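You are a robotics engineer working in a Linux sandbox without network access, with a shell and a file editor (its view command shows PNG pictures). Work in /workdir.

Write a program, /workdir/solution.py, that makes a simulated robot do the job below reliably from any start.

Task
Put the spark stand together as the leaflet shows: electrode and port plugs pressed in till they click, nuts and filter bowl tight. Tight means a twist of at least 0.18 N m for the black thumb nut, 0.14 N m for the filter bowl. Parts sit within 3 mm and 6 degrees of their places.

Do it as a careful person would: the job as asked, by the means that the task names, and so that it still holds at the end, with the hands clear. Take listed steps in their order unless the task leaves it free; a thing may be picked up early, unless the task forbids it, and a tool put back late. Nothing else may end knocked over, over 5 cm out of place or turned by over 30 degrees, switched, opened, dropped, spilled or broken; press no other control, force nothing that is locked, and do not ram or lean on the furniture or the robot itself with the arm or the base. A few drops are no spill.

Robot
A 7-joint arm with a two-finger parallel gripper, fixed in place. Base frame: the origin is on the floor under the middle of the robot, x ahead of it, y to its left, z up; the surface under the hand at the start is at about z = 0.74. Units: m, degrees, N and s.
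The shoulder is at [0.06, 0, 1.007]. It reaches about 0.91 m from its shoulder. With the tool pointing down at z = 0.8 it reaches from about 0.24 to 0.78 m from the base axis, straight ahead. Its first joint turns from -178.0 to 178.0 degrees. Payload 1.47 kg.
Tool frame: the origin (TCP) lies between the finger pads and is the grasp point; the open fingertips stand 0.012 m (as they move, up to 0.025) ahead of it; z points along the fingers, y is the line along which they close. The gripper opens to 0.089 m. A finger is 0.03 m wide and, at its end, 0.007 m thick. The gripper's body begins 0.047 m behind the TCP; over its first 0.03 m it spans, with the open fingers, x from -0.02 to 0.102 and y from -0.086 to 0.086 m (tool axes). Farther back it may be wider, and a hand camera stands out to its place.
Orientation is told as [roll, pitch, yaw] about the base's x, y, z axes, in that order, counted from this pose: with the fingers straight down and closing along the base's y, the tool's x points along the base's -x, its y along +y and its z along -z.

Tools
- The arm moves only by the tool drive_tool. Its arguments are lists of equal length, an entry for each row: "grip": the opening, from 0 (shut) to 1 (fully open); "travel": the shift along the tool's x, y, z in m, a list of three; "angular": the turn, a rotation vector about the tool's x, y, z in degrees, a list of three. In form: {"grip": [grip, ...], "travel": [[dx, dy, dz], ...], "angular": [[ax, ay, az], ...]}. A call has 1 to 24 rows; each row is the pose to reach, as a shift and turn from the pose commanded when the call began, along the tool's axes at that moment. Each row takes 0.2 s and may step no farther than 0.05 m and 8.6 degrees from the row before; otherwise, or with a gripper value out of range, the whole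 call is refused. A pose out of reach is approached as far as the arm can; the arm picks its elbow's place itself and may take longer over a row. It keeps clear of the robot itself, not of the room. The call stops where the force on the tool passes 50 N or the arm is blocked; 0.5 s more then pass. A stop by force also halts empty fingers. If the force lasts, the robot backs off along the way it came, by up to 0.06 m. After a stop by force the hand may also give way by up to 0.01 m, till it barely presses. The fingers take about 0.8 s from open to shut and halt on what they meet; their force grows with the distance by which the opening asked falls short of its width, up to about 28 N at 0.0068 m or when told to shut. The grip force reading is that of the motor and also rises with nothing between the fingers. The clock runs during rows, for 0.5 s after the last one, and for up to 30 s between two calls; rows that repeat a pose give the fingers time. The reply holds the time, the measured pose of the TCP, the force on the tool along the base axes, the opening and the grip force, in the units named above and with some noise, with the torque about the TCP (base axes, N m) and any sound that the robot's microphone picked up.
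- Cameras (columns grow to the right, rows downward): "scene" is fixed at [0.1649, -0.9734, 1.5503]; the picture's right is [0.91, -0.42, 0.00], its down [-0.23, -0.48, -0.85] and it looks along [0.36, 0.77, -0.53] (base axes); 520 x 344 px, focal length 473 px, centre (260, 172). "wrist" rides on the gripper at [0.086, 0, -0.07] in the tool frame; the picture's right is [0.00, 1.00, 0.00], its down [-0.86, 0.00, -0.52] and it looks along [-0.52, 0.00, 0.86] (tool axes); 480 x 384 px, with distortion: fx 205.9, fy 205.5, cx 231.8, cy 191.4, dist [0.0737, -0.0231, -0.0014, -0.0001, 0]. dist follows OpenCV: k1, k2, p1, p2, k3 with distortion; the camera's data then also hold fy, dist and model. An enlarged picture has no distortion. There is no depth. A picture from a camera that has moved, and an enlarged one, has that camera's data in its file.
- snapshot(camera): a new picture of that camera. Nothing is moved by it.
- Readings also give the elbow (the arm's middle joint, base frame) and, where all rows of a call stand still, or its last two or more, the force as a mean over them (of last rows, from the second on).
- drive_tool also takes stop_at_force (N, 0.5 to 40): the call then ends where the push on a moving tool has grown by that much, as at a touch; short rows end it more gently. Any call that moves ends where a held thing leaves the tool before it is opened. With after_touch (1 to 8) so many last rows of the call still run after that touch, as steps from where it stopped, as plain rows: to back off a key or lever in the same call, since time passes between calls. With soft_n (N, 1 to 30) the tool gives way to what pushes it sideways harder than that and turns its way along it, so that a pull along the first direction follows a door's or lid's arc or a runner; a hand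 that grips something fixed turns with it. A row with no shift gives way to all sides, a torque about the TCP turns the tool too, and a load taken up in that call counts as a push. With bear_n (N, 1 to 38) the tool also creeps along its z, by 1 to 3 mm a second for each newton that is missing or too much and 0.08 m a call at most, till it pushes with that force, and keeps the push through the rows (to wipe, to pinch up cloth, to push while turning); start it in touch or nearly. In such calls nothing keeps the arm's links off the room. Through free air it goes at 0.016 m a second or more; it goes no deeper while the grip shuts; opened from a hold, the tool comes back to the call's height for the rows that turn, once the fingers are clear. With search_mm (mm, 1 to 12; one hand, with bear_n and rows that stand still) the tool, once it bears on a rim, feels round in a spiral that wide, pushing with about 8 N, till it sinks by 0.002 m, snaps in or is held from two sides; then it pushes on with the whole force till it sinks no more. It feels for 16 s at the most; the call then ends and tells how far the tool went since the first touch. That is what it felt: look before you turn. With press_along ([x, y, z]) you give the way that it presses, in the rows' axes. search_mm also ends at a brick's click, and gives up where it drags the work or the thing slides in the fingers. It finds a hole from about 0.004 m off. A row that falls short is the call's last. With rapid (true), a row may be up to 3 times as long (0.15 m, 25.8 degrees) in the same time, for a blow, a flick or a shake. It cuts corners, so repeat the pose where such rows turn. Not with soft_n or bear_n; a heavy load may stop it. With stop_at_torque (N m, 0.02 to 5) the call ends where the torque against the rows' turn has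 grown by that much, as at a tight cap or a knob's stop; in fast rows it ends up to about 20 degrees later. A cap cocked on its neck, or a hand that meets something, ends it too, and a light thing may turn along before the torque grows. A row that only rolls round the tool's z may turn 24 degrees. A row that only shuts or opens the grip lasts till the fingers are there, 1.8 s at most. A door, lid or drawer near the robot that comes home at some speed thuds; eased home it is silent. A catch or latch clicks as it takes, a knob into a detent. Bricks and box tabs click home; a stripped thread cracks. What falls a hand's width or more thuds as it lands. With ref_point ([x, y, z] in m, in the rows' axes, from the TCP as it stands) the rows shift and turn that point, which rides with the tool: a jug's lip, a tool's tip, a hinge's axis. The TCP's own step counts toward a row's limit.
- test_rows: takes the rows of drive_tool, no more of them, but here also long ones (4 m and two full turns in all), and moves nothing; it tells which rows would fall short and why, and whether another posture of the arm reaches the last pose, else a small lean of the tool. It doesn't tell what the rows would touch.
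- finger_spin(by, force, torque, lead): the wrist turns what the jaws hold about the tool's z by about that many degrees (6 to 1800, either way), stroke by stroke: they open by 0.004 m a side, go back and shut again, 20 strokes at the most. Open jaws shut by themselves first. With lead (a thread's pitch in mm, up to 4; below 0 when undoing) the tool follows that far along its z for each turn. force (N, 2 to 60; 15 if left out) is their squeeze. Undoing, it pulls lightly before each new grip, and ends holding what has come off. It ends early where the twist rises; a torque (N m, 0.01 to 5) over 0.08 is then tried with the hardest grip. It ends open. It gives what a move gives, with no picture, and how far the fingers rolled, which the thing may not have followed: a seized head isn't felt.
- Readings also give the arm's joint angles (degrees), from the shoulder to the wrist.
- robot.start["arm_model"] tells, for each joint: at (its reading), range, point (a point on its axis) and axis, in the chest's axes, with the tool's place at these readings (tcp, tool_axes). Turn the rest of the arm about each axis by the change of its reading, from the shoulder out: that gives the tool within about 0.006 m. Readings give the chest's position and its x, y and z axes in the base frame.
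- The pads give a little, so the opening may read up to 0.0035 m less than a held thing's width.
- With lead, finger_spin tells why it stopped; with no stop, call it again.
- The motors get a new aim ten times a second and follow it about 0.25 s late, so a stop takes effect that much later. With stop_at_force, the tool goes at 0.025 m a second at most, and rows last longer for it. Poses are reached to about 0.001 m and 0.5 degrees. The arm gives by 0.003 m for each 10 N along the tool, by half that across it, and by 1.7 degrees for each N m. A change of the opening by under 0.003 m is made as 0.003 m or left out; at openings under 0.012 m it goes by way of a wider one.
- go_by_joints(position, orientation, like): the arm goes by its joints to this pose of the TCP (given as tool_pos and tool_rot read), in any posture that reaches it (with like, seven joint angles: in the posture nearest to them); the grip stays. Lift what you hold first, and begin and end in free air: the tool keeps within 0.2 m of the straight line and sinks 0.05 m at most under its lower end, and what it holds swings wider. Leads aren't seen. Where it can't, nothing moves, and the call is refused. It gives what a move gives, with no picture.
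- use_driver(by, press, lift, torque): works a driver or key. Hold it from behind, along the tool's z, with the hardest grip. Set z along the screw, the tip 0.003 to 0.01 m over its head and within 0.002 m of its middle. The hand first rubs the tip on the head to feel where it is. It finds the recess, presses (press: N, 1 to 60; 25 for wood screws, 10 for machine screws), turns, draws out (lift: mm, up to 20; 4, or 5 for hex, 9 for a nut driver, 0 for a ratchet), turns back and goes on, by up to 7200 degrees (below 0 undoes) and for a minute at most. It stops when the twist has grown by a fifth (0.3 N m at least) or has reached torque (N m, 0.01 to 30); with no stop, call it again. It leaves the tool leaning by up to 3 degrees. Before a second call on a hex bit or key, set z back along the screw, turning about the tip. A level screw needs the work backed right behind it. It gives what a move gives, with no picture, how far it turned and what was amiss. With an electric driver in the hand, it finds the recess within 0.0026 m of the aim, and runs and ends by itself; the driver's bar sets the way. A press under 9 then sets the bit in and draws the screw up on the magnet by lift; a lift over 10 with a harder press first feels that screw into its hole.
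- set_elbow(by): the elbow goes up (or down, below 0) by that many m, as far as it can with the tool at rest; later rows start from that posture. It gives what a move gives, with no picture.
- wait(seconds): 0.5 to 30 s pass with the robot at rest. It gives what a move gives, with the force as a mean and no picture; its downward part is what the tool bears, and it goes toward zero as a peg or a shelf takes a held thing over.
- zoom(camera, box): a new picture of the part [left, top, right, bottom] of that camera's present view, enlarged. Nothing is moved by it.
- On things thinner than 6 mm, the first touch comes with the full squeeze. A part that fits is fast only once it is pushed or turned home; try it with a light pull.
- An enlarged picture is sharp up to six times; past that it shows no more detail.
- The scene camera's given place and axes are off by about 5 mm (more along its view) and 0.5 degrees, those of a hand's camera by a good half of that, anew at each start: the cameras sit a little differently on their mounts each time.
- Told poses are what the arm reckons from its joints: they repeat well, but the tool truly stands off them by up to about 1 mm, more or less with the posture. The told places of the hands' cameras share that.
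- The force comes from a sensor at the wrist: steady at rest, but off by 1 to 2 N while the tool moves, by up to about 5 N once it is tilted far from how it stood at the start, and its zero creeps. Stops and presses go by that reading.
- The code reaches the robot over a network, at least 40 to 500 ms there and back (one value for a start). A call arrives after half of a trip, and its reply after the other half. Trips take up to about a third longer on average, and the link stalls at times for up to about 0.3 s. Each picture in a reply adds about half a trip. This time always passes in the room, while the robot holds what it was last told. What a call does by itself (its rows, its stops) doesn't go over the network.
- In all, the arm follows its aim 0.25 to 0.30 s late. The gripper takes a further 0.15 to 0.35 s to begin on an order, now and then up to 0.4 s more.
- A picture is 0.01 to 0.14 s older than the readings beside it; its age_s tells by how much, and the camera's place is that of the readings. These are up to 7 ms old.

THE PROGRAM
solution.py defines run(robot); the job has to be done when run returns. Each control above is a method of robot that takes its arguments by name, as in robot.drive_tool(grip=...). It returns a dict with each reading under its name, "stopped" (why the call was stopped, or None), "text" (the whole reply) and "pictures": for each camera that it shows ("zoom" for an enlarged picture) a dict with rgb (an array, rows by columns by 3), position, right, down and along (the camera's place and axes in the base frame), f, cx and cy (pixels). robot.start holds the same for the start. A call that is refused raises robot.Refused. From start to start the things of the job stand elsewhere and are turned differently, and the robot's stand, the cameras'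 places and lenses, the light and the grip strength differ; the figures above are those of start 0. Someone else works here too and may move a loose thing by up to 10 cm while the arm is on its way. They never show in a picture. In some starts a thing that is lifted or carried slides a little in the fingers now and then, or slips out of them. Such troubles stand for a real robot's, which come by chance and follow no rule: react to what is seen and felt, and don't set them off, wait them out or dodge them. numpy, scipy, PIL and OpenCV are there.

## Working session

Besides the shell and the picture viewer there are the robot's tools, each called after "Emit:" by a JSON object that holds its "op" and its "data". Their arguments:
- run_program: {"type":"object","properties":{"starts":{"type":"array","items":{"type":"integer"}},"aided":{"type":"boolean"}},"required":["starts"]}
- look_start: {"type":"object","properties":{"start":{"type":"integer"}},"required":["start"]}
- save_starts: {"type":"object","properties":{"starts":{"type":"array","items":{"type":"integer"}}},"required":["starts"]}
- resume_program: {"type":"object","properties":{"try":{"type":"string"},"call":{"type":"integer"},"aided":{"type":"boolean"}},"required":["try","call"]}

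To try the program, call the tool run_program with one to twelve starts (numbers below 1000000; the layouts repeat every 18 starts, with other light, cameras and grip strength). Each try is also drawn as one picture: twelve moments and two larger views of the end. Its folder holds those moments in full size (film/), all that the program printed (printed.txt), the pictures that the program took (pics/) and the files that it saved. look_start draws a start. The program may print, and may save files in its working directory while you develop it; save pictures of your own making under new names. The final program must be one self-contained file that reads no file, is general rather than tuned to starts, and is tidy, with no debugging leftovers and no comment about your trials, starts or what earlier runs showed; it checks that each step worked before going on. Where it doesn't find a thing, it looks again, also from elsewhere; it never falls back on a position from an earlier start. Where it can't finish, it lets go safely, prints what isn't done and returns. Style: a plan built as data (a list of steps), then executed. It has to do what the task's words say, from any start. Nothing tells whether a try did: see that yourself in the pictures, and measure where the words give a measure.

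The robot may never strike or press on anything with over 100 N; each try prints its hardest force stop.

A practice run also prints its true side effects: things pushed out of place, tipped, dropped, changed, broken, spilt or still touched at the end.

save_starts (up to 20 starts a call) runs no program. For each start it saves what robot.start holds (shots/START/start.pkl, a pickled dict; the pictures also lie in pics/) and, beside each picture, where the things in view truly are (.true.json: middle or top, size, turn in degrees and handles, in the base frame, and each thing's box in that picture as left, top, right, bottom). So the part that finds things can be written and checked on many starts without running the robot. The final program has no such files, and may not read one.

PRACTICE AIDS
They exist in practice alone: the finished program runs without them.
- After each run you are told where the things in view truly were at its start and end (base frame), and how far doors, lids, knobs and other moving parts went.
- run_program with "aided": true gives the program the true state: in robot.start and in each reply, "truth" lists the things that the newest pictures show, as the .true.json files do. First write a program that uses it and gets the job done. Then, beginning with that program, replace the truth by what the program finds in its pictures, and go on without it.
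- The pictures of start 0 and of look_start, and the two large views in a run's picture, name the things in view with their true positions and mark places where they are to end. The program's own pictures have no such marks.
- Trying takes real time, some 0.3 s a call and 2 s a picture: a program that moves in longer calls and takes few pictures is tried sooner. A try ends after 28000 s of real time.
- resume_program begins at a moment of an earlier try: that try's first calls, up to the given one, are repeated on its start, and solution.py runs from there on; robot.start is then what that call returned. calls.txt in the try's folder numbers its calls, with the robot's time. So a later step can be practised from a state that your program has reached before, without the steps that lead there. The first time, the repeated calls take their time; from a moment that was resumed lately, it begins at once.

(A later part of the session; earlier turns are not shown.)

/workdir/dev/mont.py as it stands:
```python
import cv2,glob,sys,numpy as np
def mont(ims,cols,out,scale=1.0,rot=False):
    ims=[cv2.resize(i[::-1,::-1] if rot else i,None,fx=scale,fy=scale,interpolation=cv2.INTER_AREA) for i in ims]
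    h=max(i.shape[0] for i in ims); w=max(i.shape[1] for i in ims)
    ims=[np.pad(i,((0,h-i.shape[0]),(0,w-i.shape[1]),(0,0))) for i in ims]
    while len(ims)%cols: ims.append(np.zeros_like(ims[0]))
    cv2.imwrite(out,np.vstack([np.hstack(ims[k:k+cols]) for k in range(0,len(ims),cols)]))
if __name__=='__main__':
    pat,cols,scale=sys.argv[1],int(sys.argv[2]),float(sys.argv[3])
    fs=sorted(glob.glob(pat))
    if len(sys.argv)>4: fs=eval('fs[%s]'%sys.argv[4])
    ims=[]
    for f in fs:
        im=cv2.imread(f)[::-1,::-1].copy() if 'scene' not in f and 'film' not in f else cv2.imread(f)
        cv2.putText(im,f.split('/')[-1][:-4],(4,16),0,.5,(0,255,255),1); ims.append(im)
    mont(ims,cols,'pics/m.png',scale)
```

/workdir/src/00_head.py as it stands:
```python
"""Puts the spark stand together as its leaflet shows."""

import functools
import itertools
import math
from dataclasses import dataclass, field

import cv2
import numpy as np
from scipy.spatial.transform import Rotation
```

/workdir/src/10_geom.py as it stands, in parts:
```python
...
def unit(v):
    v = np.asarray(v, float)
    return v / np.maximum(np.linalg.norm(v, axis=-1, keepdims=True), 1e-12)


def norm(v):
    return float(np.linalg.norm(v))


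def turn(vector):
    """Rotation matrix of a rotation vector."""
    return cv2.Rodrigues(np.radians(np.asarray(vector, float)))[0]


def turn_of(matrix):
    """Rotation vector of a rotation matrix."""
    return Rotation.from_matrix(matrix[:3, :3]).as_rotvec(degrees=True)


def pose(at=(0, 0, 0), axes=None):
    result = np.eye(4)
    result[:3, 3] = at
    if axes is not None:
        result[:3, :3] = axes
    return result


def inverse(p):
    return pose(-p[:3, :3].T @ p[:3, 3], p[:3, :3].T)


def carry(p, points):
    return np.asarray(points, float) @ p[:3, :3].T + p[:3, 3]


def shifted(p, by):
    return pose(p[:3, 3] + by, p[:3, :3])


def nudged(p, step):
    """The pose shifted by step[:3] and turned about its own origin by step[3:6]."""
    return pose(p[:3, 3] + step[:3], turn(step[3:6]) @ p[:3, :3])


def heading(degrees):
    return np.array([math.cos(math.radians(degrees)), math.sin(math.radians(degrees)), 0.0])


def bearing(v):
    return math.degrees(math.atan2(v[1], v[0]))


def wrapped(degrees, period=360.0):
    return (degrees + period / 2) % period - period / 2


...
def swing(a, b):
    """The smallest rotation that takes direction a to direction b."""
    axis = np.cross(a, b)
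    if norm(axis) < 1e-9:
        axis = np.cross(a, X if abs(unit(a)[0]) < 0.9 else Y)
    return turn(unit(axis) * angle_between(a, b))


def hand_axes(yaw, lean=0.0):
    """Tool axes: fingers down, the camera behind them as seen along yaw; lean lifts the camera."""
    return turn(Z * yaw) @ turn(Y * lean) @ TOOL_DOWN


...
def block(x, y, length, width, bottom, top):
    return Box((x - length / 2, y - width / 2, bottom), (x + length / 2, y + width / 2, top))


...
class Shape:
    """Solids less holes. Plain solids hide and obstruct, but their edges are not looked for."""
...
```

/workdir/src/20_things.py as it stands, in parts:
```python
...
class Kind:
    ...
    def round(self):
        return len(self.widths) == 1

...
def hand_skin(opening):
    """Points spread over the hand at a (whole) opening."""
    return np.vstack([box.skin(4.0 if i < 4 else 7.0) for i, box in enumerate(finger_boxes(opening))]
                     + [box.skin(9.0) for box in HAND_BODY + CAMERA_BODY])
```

```bash
cd /workdir/src; cat > 50_arm.py <<'E'
# ---------------------------------------------------------------------------
# The arm and the room it moves in.
# ---------------------------------------------------------------------------

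class Setback(Exception):
    """Something did not go as meant; the step is looked at and tried afresh."""


class Relief:
    """Height map of the table and of what stands on it."""

    CELL, BORDER = 1.5, 90.0

    def __init__(self, things, table):
        pieces = [carry(place, piece) for shape, place in things for piece in shape.pieces]
        spread = np.vstack(pieces or [np.zeros((1, 3))])[:, :2]
        self.origin = spread.min(0) - self.BORDER
        columns, rows = ((spread.max(0) + self.BORDER - self.origin) / self.CELL).astype(int)
        heights = np.full((rows, columns), table, np.float32)
        for piece in sorted(pieces, key=lambda p: p[:, 2].max()):
            cells = np.rint((piece[:, :2] - self.origin) / self.CELL).astype(np.int32)
            cv2.fillConvexPoly(heights, cv2.convexHull(cells), float(piece[:, 2].max()))
        self.grown = {0: heights}

    def height(self, points, margin=0):
        """The height of the highest thing within the margin of each point."""
        if margin not in self.grown:
            size = 2 * round(margin / self.CELL) + 1
            form = cv2.MORPH_ELLIPSE if margin < 20 else cv2.MORPH_RECT
            self.grown[margin] = cv2.dilate(self.grown[0], cv2.getStructuringElement(form, (size, size)))
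        heights = self.grown[margin]
        cells = np.rint((points[..., :2] - self.origin) / self.CELL).astype(int)
        return heights[cells[..., 1].clip(0, heights.shape[0] - 1), cells[..., 0].clip(0, heights.shape[1] - 1)]

    def headroom(self, tools, points, margin):
        """For each tool pose, by how much points that ride on the tool stay over the map."""
        result = []
        for tool in tools:
            placed = carry(tool, points)
            result.append((placed[:, 2] - self.height(placed, margin)).min())
        return np.array(result)

    def elbow_room(self, tool, points):
        """How far points on the tool stay from things beside them (coarsely); 0 if they touch."""
        placed, room = carry(tool, points), 0
        for margin in (1.5, 3, 6, 10):
            if (placed[:, 2] - self.height(placed, margin)).min() < 0.9:
                break
            room = margin
        return room


class Kinematics:
    """The arm's joints, for telling which poses it takes with ease."""

    LOW = np.array([-165.0, -100, -165, 40, -160, -85, -162])
    HIGH = np.array([165.0, 100, 165, 170, 160, 160, 162])

    def __init__(self, start):
        model = start["arm_model"]
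        chest = pose(np.multiply(start["chest position"], 1000), np.transpose(start["chest axes"]))
        self.readings = np.array(model["at"])
        self.pivots = carry(chest, np.multiply(model["point"], 1000))
        self.axes = unit(model["axis"]) @ chest[:3, :3].T
        self.tool = chest @ pose(np.multiply(model["tcp"], 1000), squared_up(np.transpose(model["tool_axes"])))
        self.shoulder = self.pivots[0]

    def forward(self, joints):
        """Tool poses, joint pivots and joint axes for many sets of joint angles."""
        count = len(joints)
        rotation, offset = np.tile(np.eye(3), (count, 1, 1)), np.zeros((count, 3))
        pivots, axes = np.zeros((2, count, 7, 3))
        for j in range(7):
            axes[:, j] = rotation @ self.axes[j]
            pivots[:, j] = rotation @ self.pivots[j] + offset
            step = Rotation.from_rotvec(axes[:, j] * (joints[:, j, None] - self.readings[j]), degrees=True)
            rotation = step.as_matrix() @ rotation
            offset = step.apply(offset - pivots[:, j]) + pivots[:, j]
        tools = np.tile(np.eye(4), (count, 1, 1))
        tools[:, :3, :3] = rotation @ self.tool[:3, :3]
        tools[:, :3, 3] = rotation @ self.tool[:3, 3] + offset
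        return tools, pivots, axes

    def solve(self, goals):
        """Elbow-up joint angles for each goal, the pivots, and the degrees left to the nearest limit."""
        goals = np.asarray(goals)
        joints = np.tile([0.0, 25, 0, 90, 0, 65, 0], (len(goals), 1))
        wrists = goals[:, :3, 3] - 200 * goals[:, :3, 2] - self.shoulder
        joints[:, 0] = np.degrees(np.arctan2(wrists[:, 1], wrists[:, 0]))
        joints[:, 6] = wrapped(180 + joints[:, 0] - [yaw_and_tilt(goal)[0] for goal in goals])
        free = [0, 1, 3, 4, 5, 6]
        for _ in range(25):
            tools, pivots, axes = self.forward(joints)
            twist = Rotation.from_matrix(goals[:, :3, :3] @ tools[:, :3, :3].transpose(0, 2, 1)).as_rotvec()
            error = np.c_[goals[:, :3, 3] - tools[:, :3, 3], 300 * twist]
            miss = np.linalg.norm(error, axis=1)
            if miss.max() < 0.5:
                break
            slope = np.concatenate([np.cross(axes, tools[:, None, :3, 3] - pivots), 300 * axes], 2)[:, free]
            damped = slope @ slope.transpose(0, 2, 1) + np.eye(6) * (100 + 30 * miss)[:, None, None]
            joints[:, free] += np.degrees(np.linalg.solve(damped, slope @ error[..., None])[..., 0]).clip(-25, 25)
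            joints[:, 3] = np.maximum(joints[:, 3], 28)
        joints[:, 6] = wrapped(joints[:, 6])
        slack = np.minimum(joints - self.LOW, self.HIGH - joints)
        slack[miss > 2] = -99
        return joints, pivots, slack


def squared_up(matrix):
    u, _, v = np.linalg.svd(matrix)
    return u @ v


def yaw_and_tilt(tool):
    """Splits the tool's attitude into a yaw and a tilt (a rotation vector in the yawed frame)."""
    attitude = tool[:3, :3] @ TOOL_DOWN
    tilt = swing(Z, attitude[:, 2])
    yaw = bearing((tilt.T @ attitude)[:, 0])
    return yaw, turn(-yaw * Z) @ turn_of(tilt)


def between(start, goal, share):
    rotation = turn(turn_of(start[:3, :3].T @ goal[:3, :3]) * share)
    return pose(start[:3, 3] + share * (goal[:3, 3] - start[:3, 3]), start[:3, :3] @ rotation)


def straight(start, goal, step=40.0):
    count = max(norm(goal[:3, 3] - start[:3, 3]) / step, norm(turn_of(inverse(start) @ goal)) / 7.5)
    count = max(1, math.ceil(count))
    return [between(start, goal, (i + 1) / count) for i in range(count)]


class Arm:
    """The robot's controls, in terms of poses."""

    def __init__(self, robot):
        self.robot = robot
        self.kinematics = Kinematics(robot.start)
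        self.heard = ""
        self.take(robot.start)
        self.aim = self.tool
        self.grip = self.opening

    def take(self, reply):
        attitude = Rotation.from_euler("xyz", reply["tool_rot"], degrees=True).as_matrix()
        self.tool = pose(np.multiply(reply["tool_pos"], 1000), attitude @ TOOL_DOWN)
        self.joints = np.array(reply["joint angles"])
        self.opening = reply["opening"] * 1000
        self.force = np.array(reply.get("mean force", reply["wrist_force"]))
        self.heard += " ".join(str(value) for key, value in reply.items() if "sound" in key)
        return reply

    def follow(self, path, **options):
        """Drives through closely spaced poses; tells why it stopped early, if it did."""
        for first in range(0, len(path), 24):
            rows = [inverse(self.aim) @ goal for goal in path[first:first + 24]]
            reply = self.take(self.robot.drive_tool(
                grip=[min(self.grip / FULL_OPENING, 1.0)] * len(rows),
                travel=[(row[:3, 3] / 1000).tolist() for row in rows],
                angular=[turn_of(row).tolist() for row in rows], **options))
            self.aim = self.aim @ rows[-1]
            astray = norm(self.aim[:3, 3] - self.tool[:3, 3]) > 15 or norm(turn_of(inverse(self.aim) @ self.tool)) > 4
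            if reply["stopped"] or astray or "bear_n" in options:
                self.aim = self.tool
            if reply["stopped"] or astray:
                return reply["stopped"] or "out of reach"
        return None

    def line(self, goal, step=40.0, **options):
        return self.follow(straight(self.aim, goal, step), **options)

    def set_grip(self, opening):
        self.grip = opening
        return self.follow([self.aim] * 2)

    def settle(self, goal, tolerance=0.2):
        """Corrects the aim until the tool reads as being at the goal."""
        for _ in range(4):
            shift, twist = goal[:3, 3] - self.tool[:3, 3], turn_of(goal @ inverse(self.tool))
            if norm(shift[:2]) < tolerance and abs(shift[2]) < 3 * tolerance and norm(twist) < 0.35:
                break
            stop = self.line(nudged(self.aim, np.r_[shift, twist]))
            if stop:
                return stop
        return None

    def ease(self, tools, relief):
        """For each tool pose, its joint angles and how many degrees it is from being awkward."""
        joints, pivots, slack = self.kinematics.solve(tools)
        wrist = np.stack([pivots[:, 5], pivots[:, 6], (pivots[:, 3] + 3 * pivots[:, 5]) / 4], 1)
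        low = (wrist[..., 2] - relief.height(wrist, 55)).min(1) < 70
        return joints, np.where(low, -99, slack.min(1))

    def routes(self, goal):
        """Level ways to the goal, as lists of poses: the direct one, then one nearer to the robot."""
        (yaw, tilt), (end_yaw, end_tilt) = yaw_and_tilt(self.aim), yaw_and_tilt(goal)
        start, end = self.aim[:3, 3], goal[:3, 3]
        joints = self.kinematics.solve([goal])[0][0]
        sweep = wrapped(bearing(end - self.kinematics.shoulder) - bearing(start - self.kinematics.shoulder))
        expected = yaw + sweep - (joints[6] - self.joints[6])
        end_yaw = expected + wrapped(end_yaw - expected)
        first, last = np.r_[start, yaw, tilt], np.r_[end, end_yaw, end_tilt]
        level = np.r_[1, 1, 1, 1, 0, 0, 0]

        def drawn_in(stop):
            out = np.r_[stop[:2], 0.0]
            return np.r_[stop[:3] - unit(out) * (norm(out) - np.clip(norm(out), 420, 560)), stop[3:]] * level

        wide_swing = abs(end_yaw - yaw) > 60 and max(norm(tilt), norm(end_tilt)) > 30
        for stops in ([first, first * level, last * level, last] if wide_swing else [first, last],
                      [first, drawn_in(first), drawn_in(last), last]):
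            route = [self.aim]
            for a, b in zip(stops, stops[1:]):
                count = math.ceil(max(norm((b - a)[:3]) / 35, norm((b - a)[3:]) / 7.5, 1))
                route += [pose(s[:3], turn(Z * s[3]) @ turn(s[4:]) @ TOOL_DOWN)
                          for s in np.linspace(a, b, count + 1)[1:]]
            yield route

    def travel(self, goal, relief, load=()):
        """Goes up just clear of everything on the way, across, and down to the goal."""
        body = np.vstack([hand_skin(round(self.opening)), *load])
        for route in self.routes(goal):
            heights = np.array([p[2, 3] for p in route])
            needed = heights - relief.headroom(route, body, 18) + 14
            rising, falling = np.maximum.accumulate(needed), np.maximum.accumulate(needed[::-1])[::-1]
            heights = np.maximum(heights, maximum_filter1d(np.minimum(rising, falling), 7, mode="nearest"))
            route = [shifted(p, Z * (height - p[2, 3])) for p, height in zip(route, heights)]
            if self.kinematics.solve(route)[2][:, :6].min() > -8:
                break
        path, here = [], self.aim
        for there in route + [goal]:
            if not np.allclose(here, there, atol=1e-3):
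                path += straight(here, there)
            here = there
        stop = self.follow(path)
        if stop:
            raise Setback(f"the arm was stopped on its way: {stop}")
E
sed -i 's/^from scipy.spatial/from scipy.ndimage import maximum_filter1d\nfrom scipy.spatial/' 00_head.py
cat > 30_views.py <<'E'
# ---------------------------------------------------------------------------
# Pictures, and fitting known shapes to them.
# ---------------------------------------------------------------------------

class View:
    """An undistorted picture with its camera. The mount is the camera's error on its bracket."""

    def __init__(self, picture, mount=np.eye(4), tool=None, opening=None):
        self.rgb = picture["rgb"]
        self.focal = picture["f"]
        self.centre = np.array([picture["cx"], picture["cy"]]) - 0.5
        self.size = np.array(self.rgb.shape[1::-1])
        self.told = pose(np.multiply(picture["position"], 1000),
                         squared_up(np.c_[picture["right"], picture["down"], picture["along"]]))
        self.tool, self.opening = tool, opening
        self.smooth = cv2.GaussianBlur(16 * np.sqrt(self.rgb.astype(np.float32) + 8), (0, 0), 0.9)
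        self.remount(mount)

    def remount(self, mount):
        self.camera = self.told @ mount
        self.from_world = inverse(self.camera)
        self.eye = self.camera[:3, 3]

    def pixels(self, points):
        """Pixels of points that are given in the camera's own frame."""
        return points[..., :2] / np.maximum(points[..., 2:], 1.0) * self.focal + self.centre

    def project(self, points):
        return self.pixels(carry(self.from_world, points))

    def ground(self, pixels, height):
        """Where the rays through the pixels meet a level plane."""
        pixels = np.asarray(pixels, float)
        rays = np.concatenate([(pixels - self.centre) / self.focal, np.ones((*pixels.shape[:-1], 1))], -1)
        rays = rays @ self.camera[:3, :3].T
        return self.eye + rays * (height - self.eye[2]) / np.minimum(rays[..., 2:], -1e-3)

    def shows(self, pixels, border=3):
        return ((pixels >= border) & (pixels < self.size - 1 - border)).all(-1)

    def silhouette(self, pieces, seen_from, into=None):
        """Mask of convex pieces whose pose in the camera's frame is given."""
        mask = np.zeros(self.rgb.shape[:2], np.uint8) if into is None else into
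        for piece in pieces:
            points = carry(seen_from, piece)
            if points[:, 2].min() > 5:
                hull = cv2.convexHull(np.rint(self.pixels(points).clip(-8000, 8000) * 4).astype(np.int32))
                cv2.fillConvexPoly(mask, hull, 1, shift=2)
        return mask
E
cd ..; cat > dev/log.py <<'E'

# ---- dev only ----
import pickle, time, traceback
class Logged:
    def __init__(s, robot):
        s.r=robot; s.start=robot.start; s.Refused=robot.Refused; s.n=0; s.f=open('log.txt','w'); s.truth={}; s.note(robot.start); s.t0=time.time(); s.last=robot.start; s.pics={}
    def note(s,r):
        t=r.get('truth') or []
        t=t['things'] if isinstance(t,dict) else t
        s.now=t
        for x in t: s.truth[x['name']]=x
    def say(s,*a):
        print(*a,file=s.f,flush=True)
    def __getattr__(s,name):
        def call(**k):
            try: r=getattr(s.r,name)(**k)
            except s.Refused as e:
                s.say('REFUSED',name,e); raise
            s.n+=1; s.note(r)
            opt={a:(np.round(b,3).tolist() if not isinstance(b,str) else b) for a,b in k.items() if a not in('grip','travel','angular')}
            if 'grip' in k: opt=dict(n=len(k['grip']),g=round(k['grip'][-1]*88.9,1),d=np.round(np.array(k['travel'][-1])*1000,1).tolist(),**opt)
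            if 'tool_pos' in r and name not in('zoom','snapshot'):
                s.last=r
                ex={a:b for a,b in r.items() if b is not None and a not in('text','clock','tool_pos','tool_rot','wrist_force','mean force','torque','opening','gripper_force','joint angles','elbow',"joints allow a turn about the tool's z of",'chest position','chest axes','truth','pictures')}
                s.say(f"{s.n} {r['clock']} {name[:5]} {opt} -> {np.round(np.array(r['tool_pos'])*1000,1).tolist()} {r['tool_rot']} F{r.get('mean force',r['wrist_force'])} T{r['torque']} o{r['opening']*1000:.1f} g{r['gripper_force']} q{[round(a) for a in r['joint angles']]}",ex or '')
            else: s.say(s.n,name,opt)
            return r
        return call
E
cat > dev/collect.py <<'E'
def aimbox(K,pixel_dir,span):
    u=K['cx']+K['f']*pixel_dir[0]/pixel_dir[2]; v=K['cy']+K['f']*pixel_dir[1]/pixel_dir[2]
    w=float(np.clip(K['f']*span/pixel_dir[2],80,480)); h=w*.8
    l=float(np.clip(u-w/2,0,480-w)); t=float(np.clip(v-h/2,0,384-h))
    return [l,t,l+w,t+h]
def run(robot):
    robot=Logged(robot); arm=Arm(robot); K=robot.start['pictures']['wrist']; out=[]; rng=np.random.default_rng(int(abs(arm.tool[0,3])*10))
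    def shot(tag,P,span):
        d=carry(inverse(arm.tool@CAMERA_ON_TOOL),P)
        r=robot.zoom(camera='wrist',box=aimbox(K,d,span))
        out.append(dict(tag=tag,pic=r['pictures']['zoom'],tool=arm.tool,opening=arm.opening,truth=robot.now,P=P))
    def over(P,dist,yaw,lean,ray):
        R=hand_axes(yaw,lean); c=CAMERA_ON_TOOL[:3,3]+CAMERA_ON_TOOL[:3,:3]@unit([np.tan(np.radians(ray[0])),np.tan(np.radians(ray[1])),1])*dist
        return pose(P-R@c,R)
    B=np.array(robot.truth['spark stand base']['centre'])*1000; b=bearing(B)
    rel=Relief([],900)
    try:
        arm.travel(pose(heading(b)*430+Z*1150,hand_axes(b+180,20)),rel)
        r=robot.zoom(camera='wrist',box=[0,0,480,384]); out.append(dict(tag='wide',pic=r['pictures']['zoom'],tool=arm.tool,opening=arm.opening,truth=robot.now,P=B))
        r=robot.snapshot(camera='scene'); out.append(dict(tag='scene',pic=r['pictures']['scene'],tool=None,opening=None,truth=robot.now,P=B))
        th=[t for t in out[0]['truth']]; th+=[t for t in out[1]['truth'] if not any(np.allclose(t['centre'],u['centre']) and t['name']==u['name'] for u in th)]
        boxes=[(Shape([block(0,0,t['size'][0]*1000,t['size'][1]*1000,0,(t['foot_top_z'][1]-.74)*1000)]),pose(np.r_[np.array(t['centre'][:2])*1000,740],turn(Z*t['yaw']))) for t in th if 'leaf' not in t['name']]
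        lf=robot.truth.get('spark stand leaflet')
        if lf: boxes.append((LEAFLET,pose(np.r_[np.array(lf['centre'][:2])*1000,740],turn(Z*lf['yaw']))@pose((0,-100,0))))
        else: boxes.append((LEAFLET,pose(np.r_[B[:2],740],turn(Z*(b-90)))@pose((0,130,0)))); print('no leaflet')
        rel=Relief(boxes,740)
        def look(tag,P,dist,span,slant,avoid=None):
            c=[over(P,dist,yaw,lean,(a,e)) for yaw in range(0,360,30) for lean in(0,20) for a in(-25,0,25) for e in(-30,-15,0)]
            eyes=np.array([unit((t@CAMERA_ON_TOOL)[:3,3]-P) for t in c])
            q,e=arm.ease(c,rel); hr=rel.headroom(c,hand_skin(89),18)
            cost=abs(np.degrees(np.arccos(eyes[:,2]))-slant)*4+abs(q-arm.joints)[:,6]*.3+np.array([norm(t[:3,3]-arm.tool[:3,3]) for t in c])*.1+1e4*((e<5)|(hr<20))
            i=cost.argmin()
            if cost[i]>1e4: print('no view',tag); return
            arm.travel(c[i],rel); shot(tag,P,span)
        for n in('spark chamber board','spark stand base','argon line board'):
            if n in robot.truth:
                P=np.array(robot.truth[n]['centre'])*1000; P[2]=755
                look(n,P,360,420,0)
        for t in sorted(th,key=lambda t:bearing(t['centre'])):
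            if any(w in t['name'] for w in('base','board','rest','stand')): continue
            P=np.array(t['centre'])*1000
            span=max(t['size'])*1000*1.25+70
            look(t['name'],P,200,span,0); look(t['name'],P,170,span,42)
    except Exception: traceback.print_exc()
    pickle.dump(out,open('data.pkl','wb')); print(len(out),'pictures',round(time.time()-robot.t0))
E
cat src/*.py dev/log.py dev/collect.py > solution.py
```

```text
(no output)
```

Emit:
{"op": "run_program", "data": {"starts": [23], "aided": true}}

```text
start 23: the program ran to its end; ended at 76 s after 55 calls; force stops 0; side effects: none; picture: runs/007_start23/film.png
truly, at the start (base frame, m): spark stand base middle [0.518, -0.026, 0.788], turned -172.0 degrees; ceramic insulator middle [0.443, 0.334, 0.755], turned -93.0 degrees; sealing ring middle [0.583, 0.199, 0.762], turned -93.0 degrees; copper chamber ring middle [0.691, 0.34, 0.76], turned -166.0 degrees; sample table plate middle [0.663, 0.24, 0.764], turned -93.0 degrees; window slide middle [0.579, -0.302, 0.771], turned -91.0 degrees; filter cartridge middle [0.594, -0.245, 0.768], turned -34.0 degrees; brass electrode middle [0.513, 0.198, 0.779], turned -93.0 degrees; black thumb nut middle [0.672, -0.151, 0.752], turned 14.0 degrees; black thumb nut middle [0.657, -0.304, 0.757], turned -91.0 degrees; filter bowl middle [0.586, -0.175, 0.771], turned 133.0 degrees; blue port plug middle [0.631, -0.256, 0.759], turned -178.0 degrees; red port plug middle [0.717, -0.261, 0.749], turned -15.0 degrees; plug stand middle [0.505, -0.263, 0.756], turned -91.0 degrees; plug stand middle [0.503, -0.318, 0.756], turned -91.0 degrees; argon line board middle [0.58, -0.253, 0.75], turned -91.0 degrees
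truly, at the end (base frame, m): spark stand base middle [0.518, -0.026, 0.788], turned -172.0 degrees; ceramic insulator middle [0.443, 0.334, 0.755], turned -93.0 degrees; copper chamber ring middle [0.691, 0.34, 0.76], turned -166.0 degrees; sample table plate middle [0.663, 0.24, 0.764], turned -93.0 degrees; filter bowl middle [0.586, -0.175, 0.771], turned 133.0 degrees; red port plug middle [0.717, -0.261, 0.749], turned -15.0 degrees; electrode rest middle [0.513, 0.198, 0.759], turned -93.0 degrees; spark chamber board middle [0.591, 0.244, 0.75], turned -93.0 degrees
no leaflet
28 pictures 64
```

```bash
cd /workdir; python3 dev/mont.py 'runs/007_start23/pics/*zoom.png' 7 0.56
```

```text
(no output)
```

View /workdir/pics/m.png

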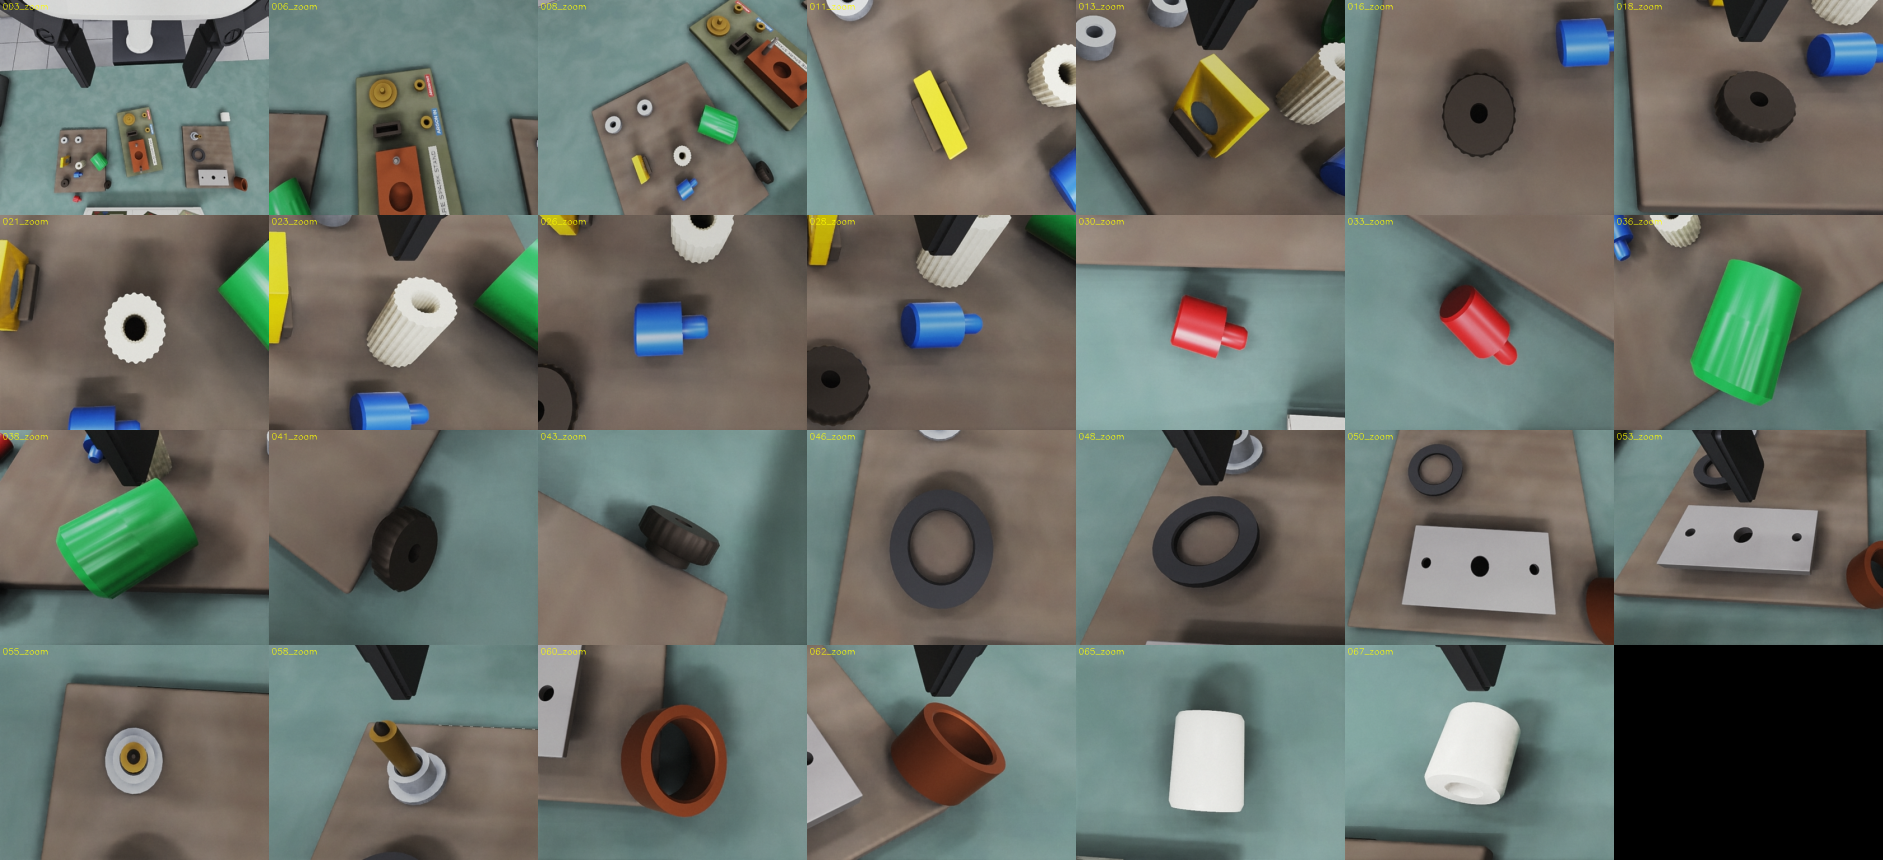

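```bash
cd /workdir; python3 - <<'E'
s=open('dev/collect.py').read()
s=s.replace("pose(heading(b)*430+Z*1150,hand_axes(b+180,20))","pose(heading(b)*470+Z*1130,hand_axes(b+180,25))")
s=s.replace("""        for n in('spark chamber board','spark stand base','argon line board'):
            if n in robot.truth:
                P=np.array(robot.truth[n]['centre'])*1000; P[2]=755
                look(n,P,360,420,0)
""","""        for n in('spark chamber board','argon line board','spark stand base'):
            if n in robot.truth:
                P=np.array(robot.truth[n]['centre'])*1000; P[2]=755
                shot(n,P,420)
        P=B.copy(); P[2]=770
        for yaw,lean,dist in((180,20,250),(100,5,210),(35,0,260),(-35,15,210),(-100,-10,230)):
            t=over(P,dist,b+yaw,lean,(0,-8)); e=arm.ease([t],rel)[1][0]
            if e>0 and rel.headroom([t],hand_skin(89),18)[0]>20: arm.travel(t,rel); shot('cal',P,290)
            else: print('skip',yaw)
""").replace("for e in(-30,-15,0)]","for e in(-22,-8)]").replace("; print('no leaflet')","")
open('dev/collect.py','w').write(s)
E
cat src/*.py dev/log.py dev/collect.py > solution.py
```

```text
(no output)
```

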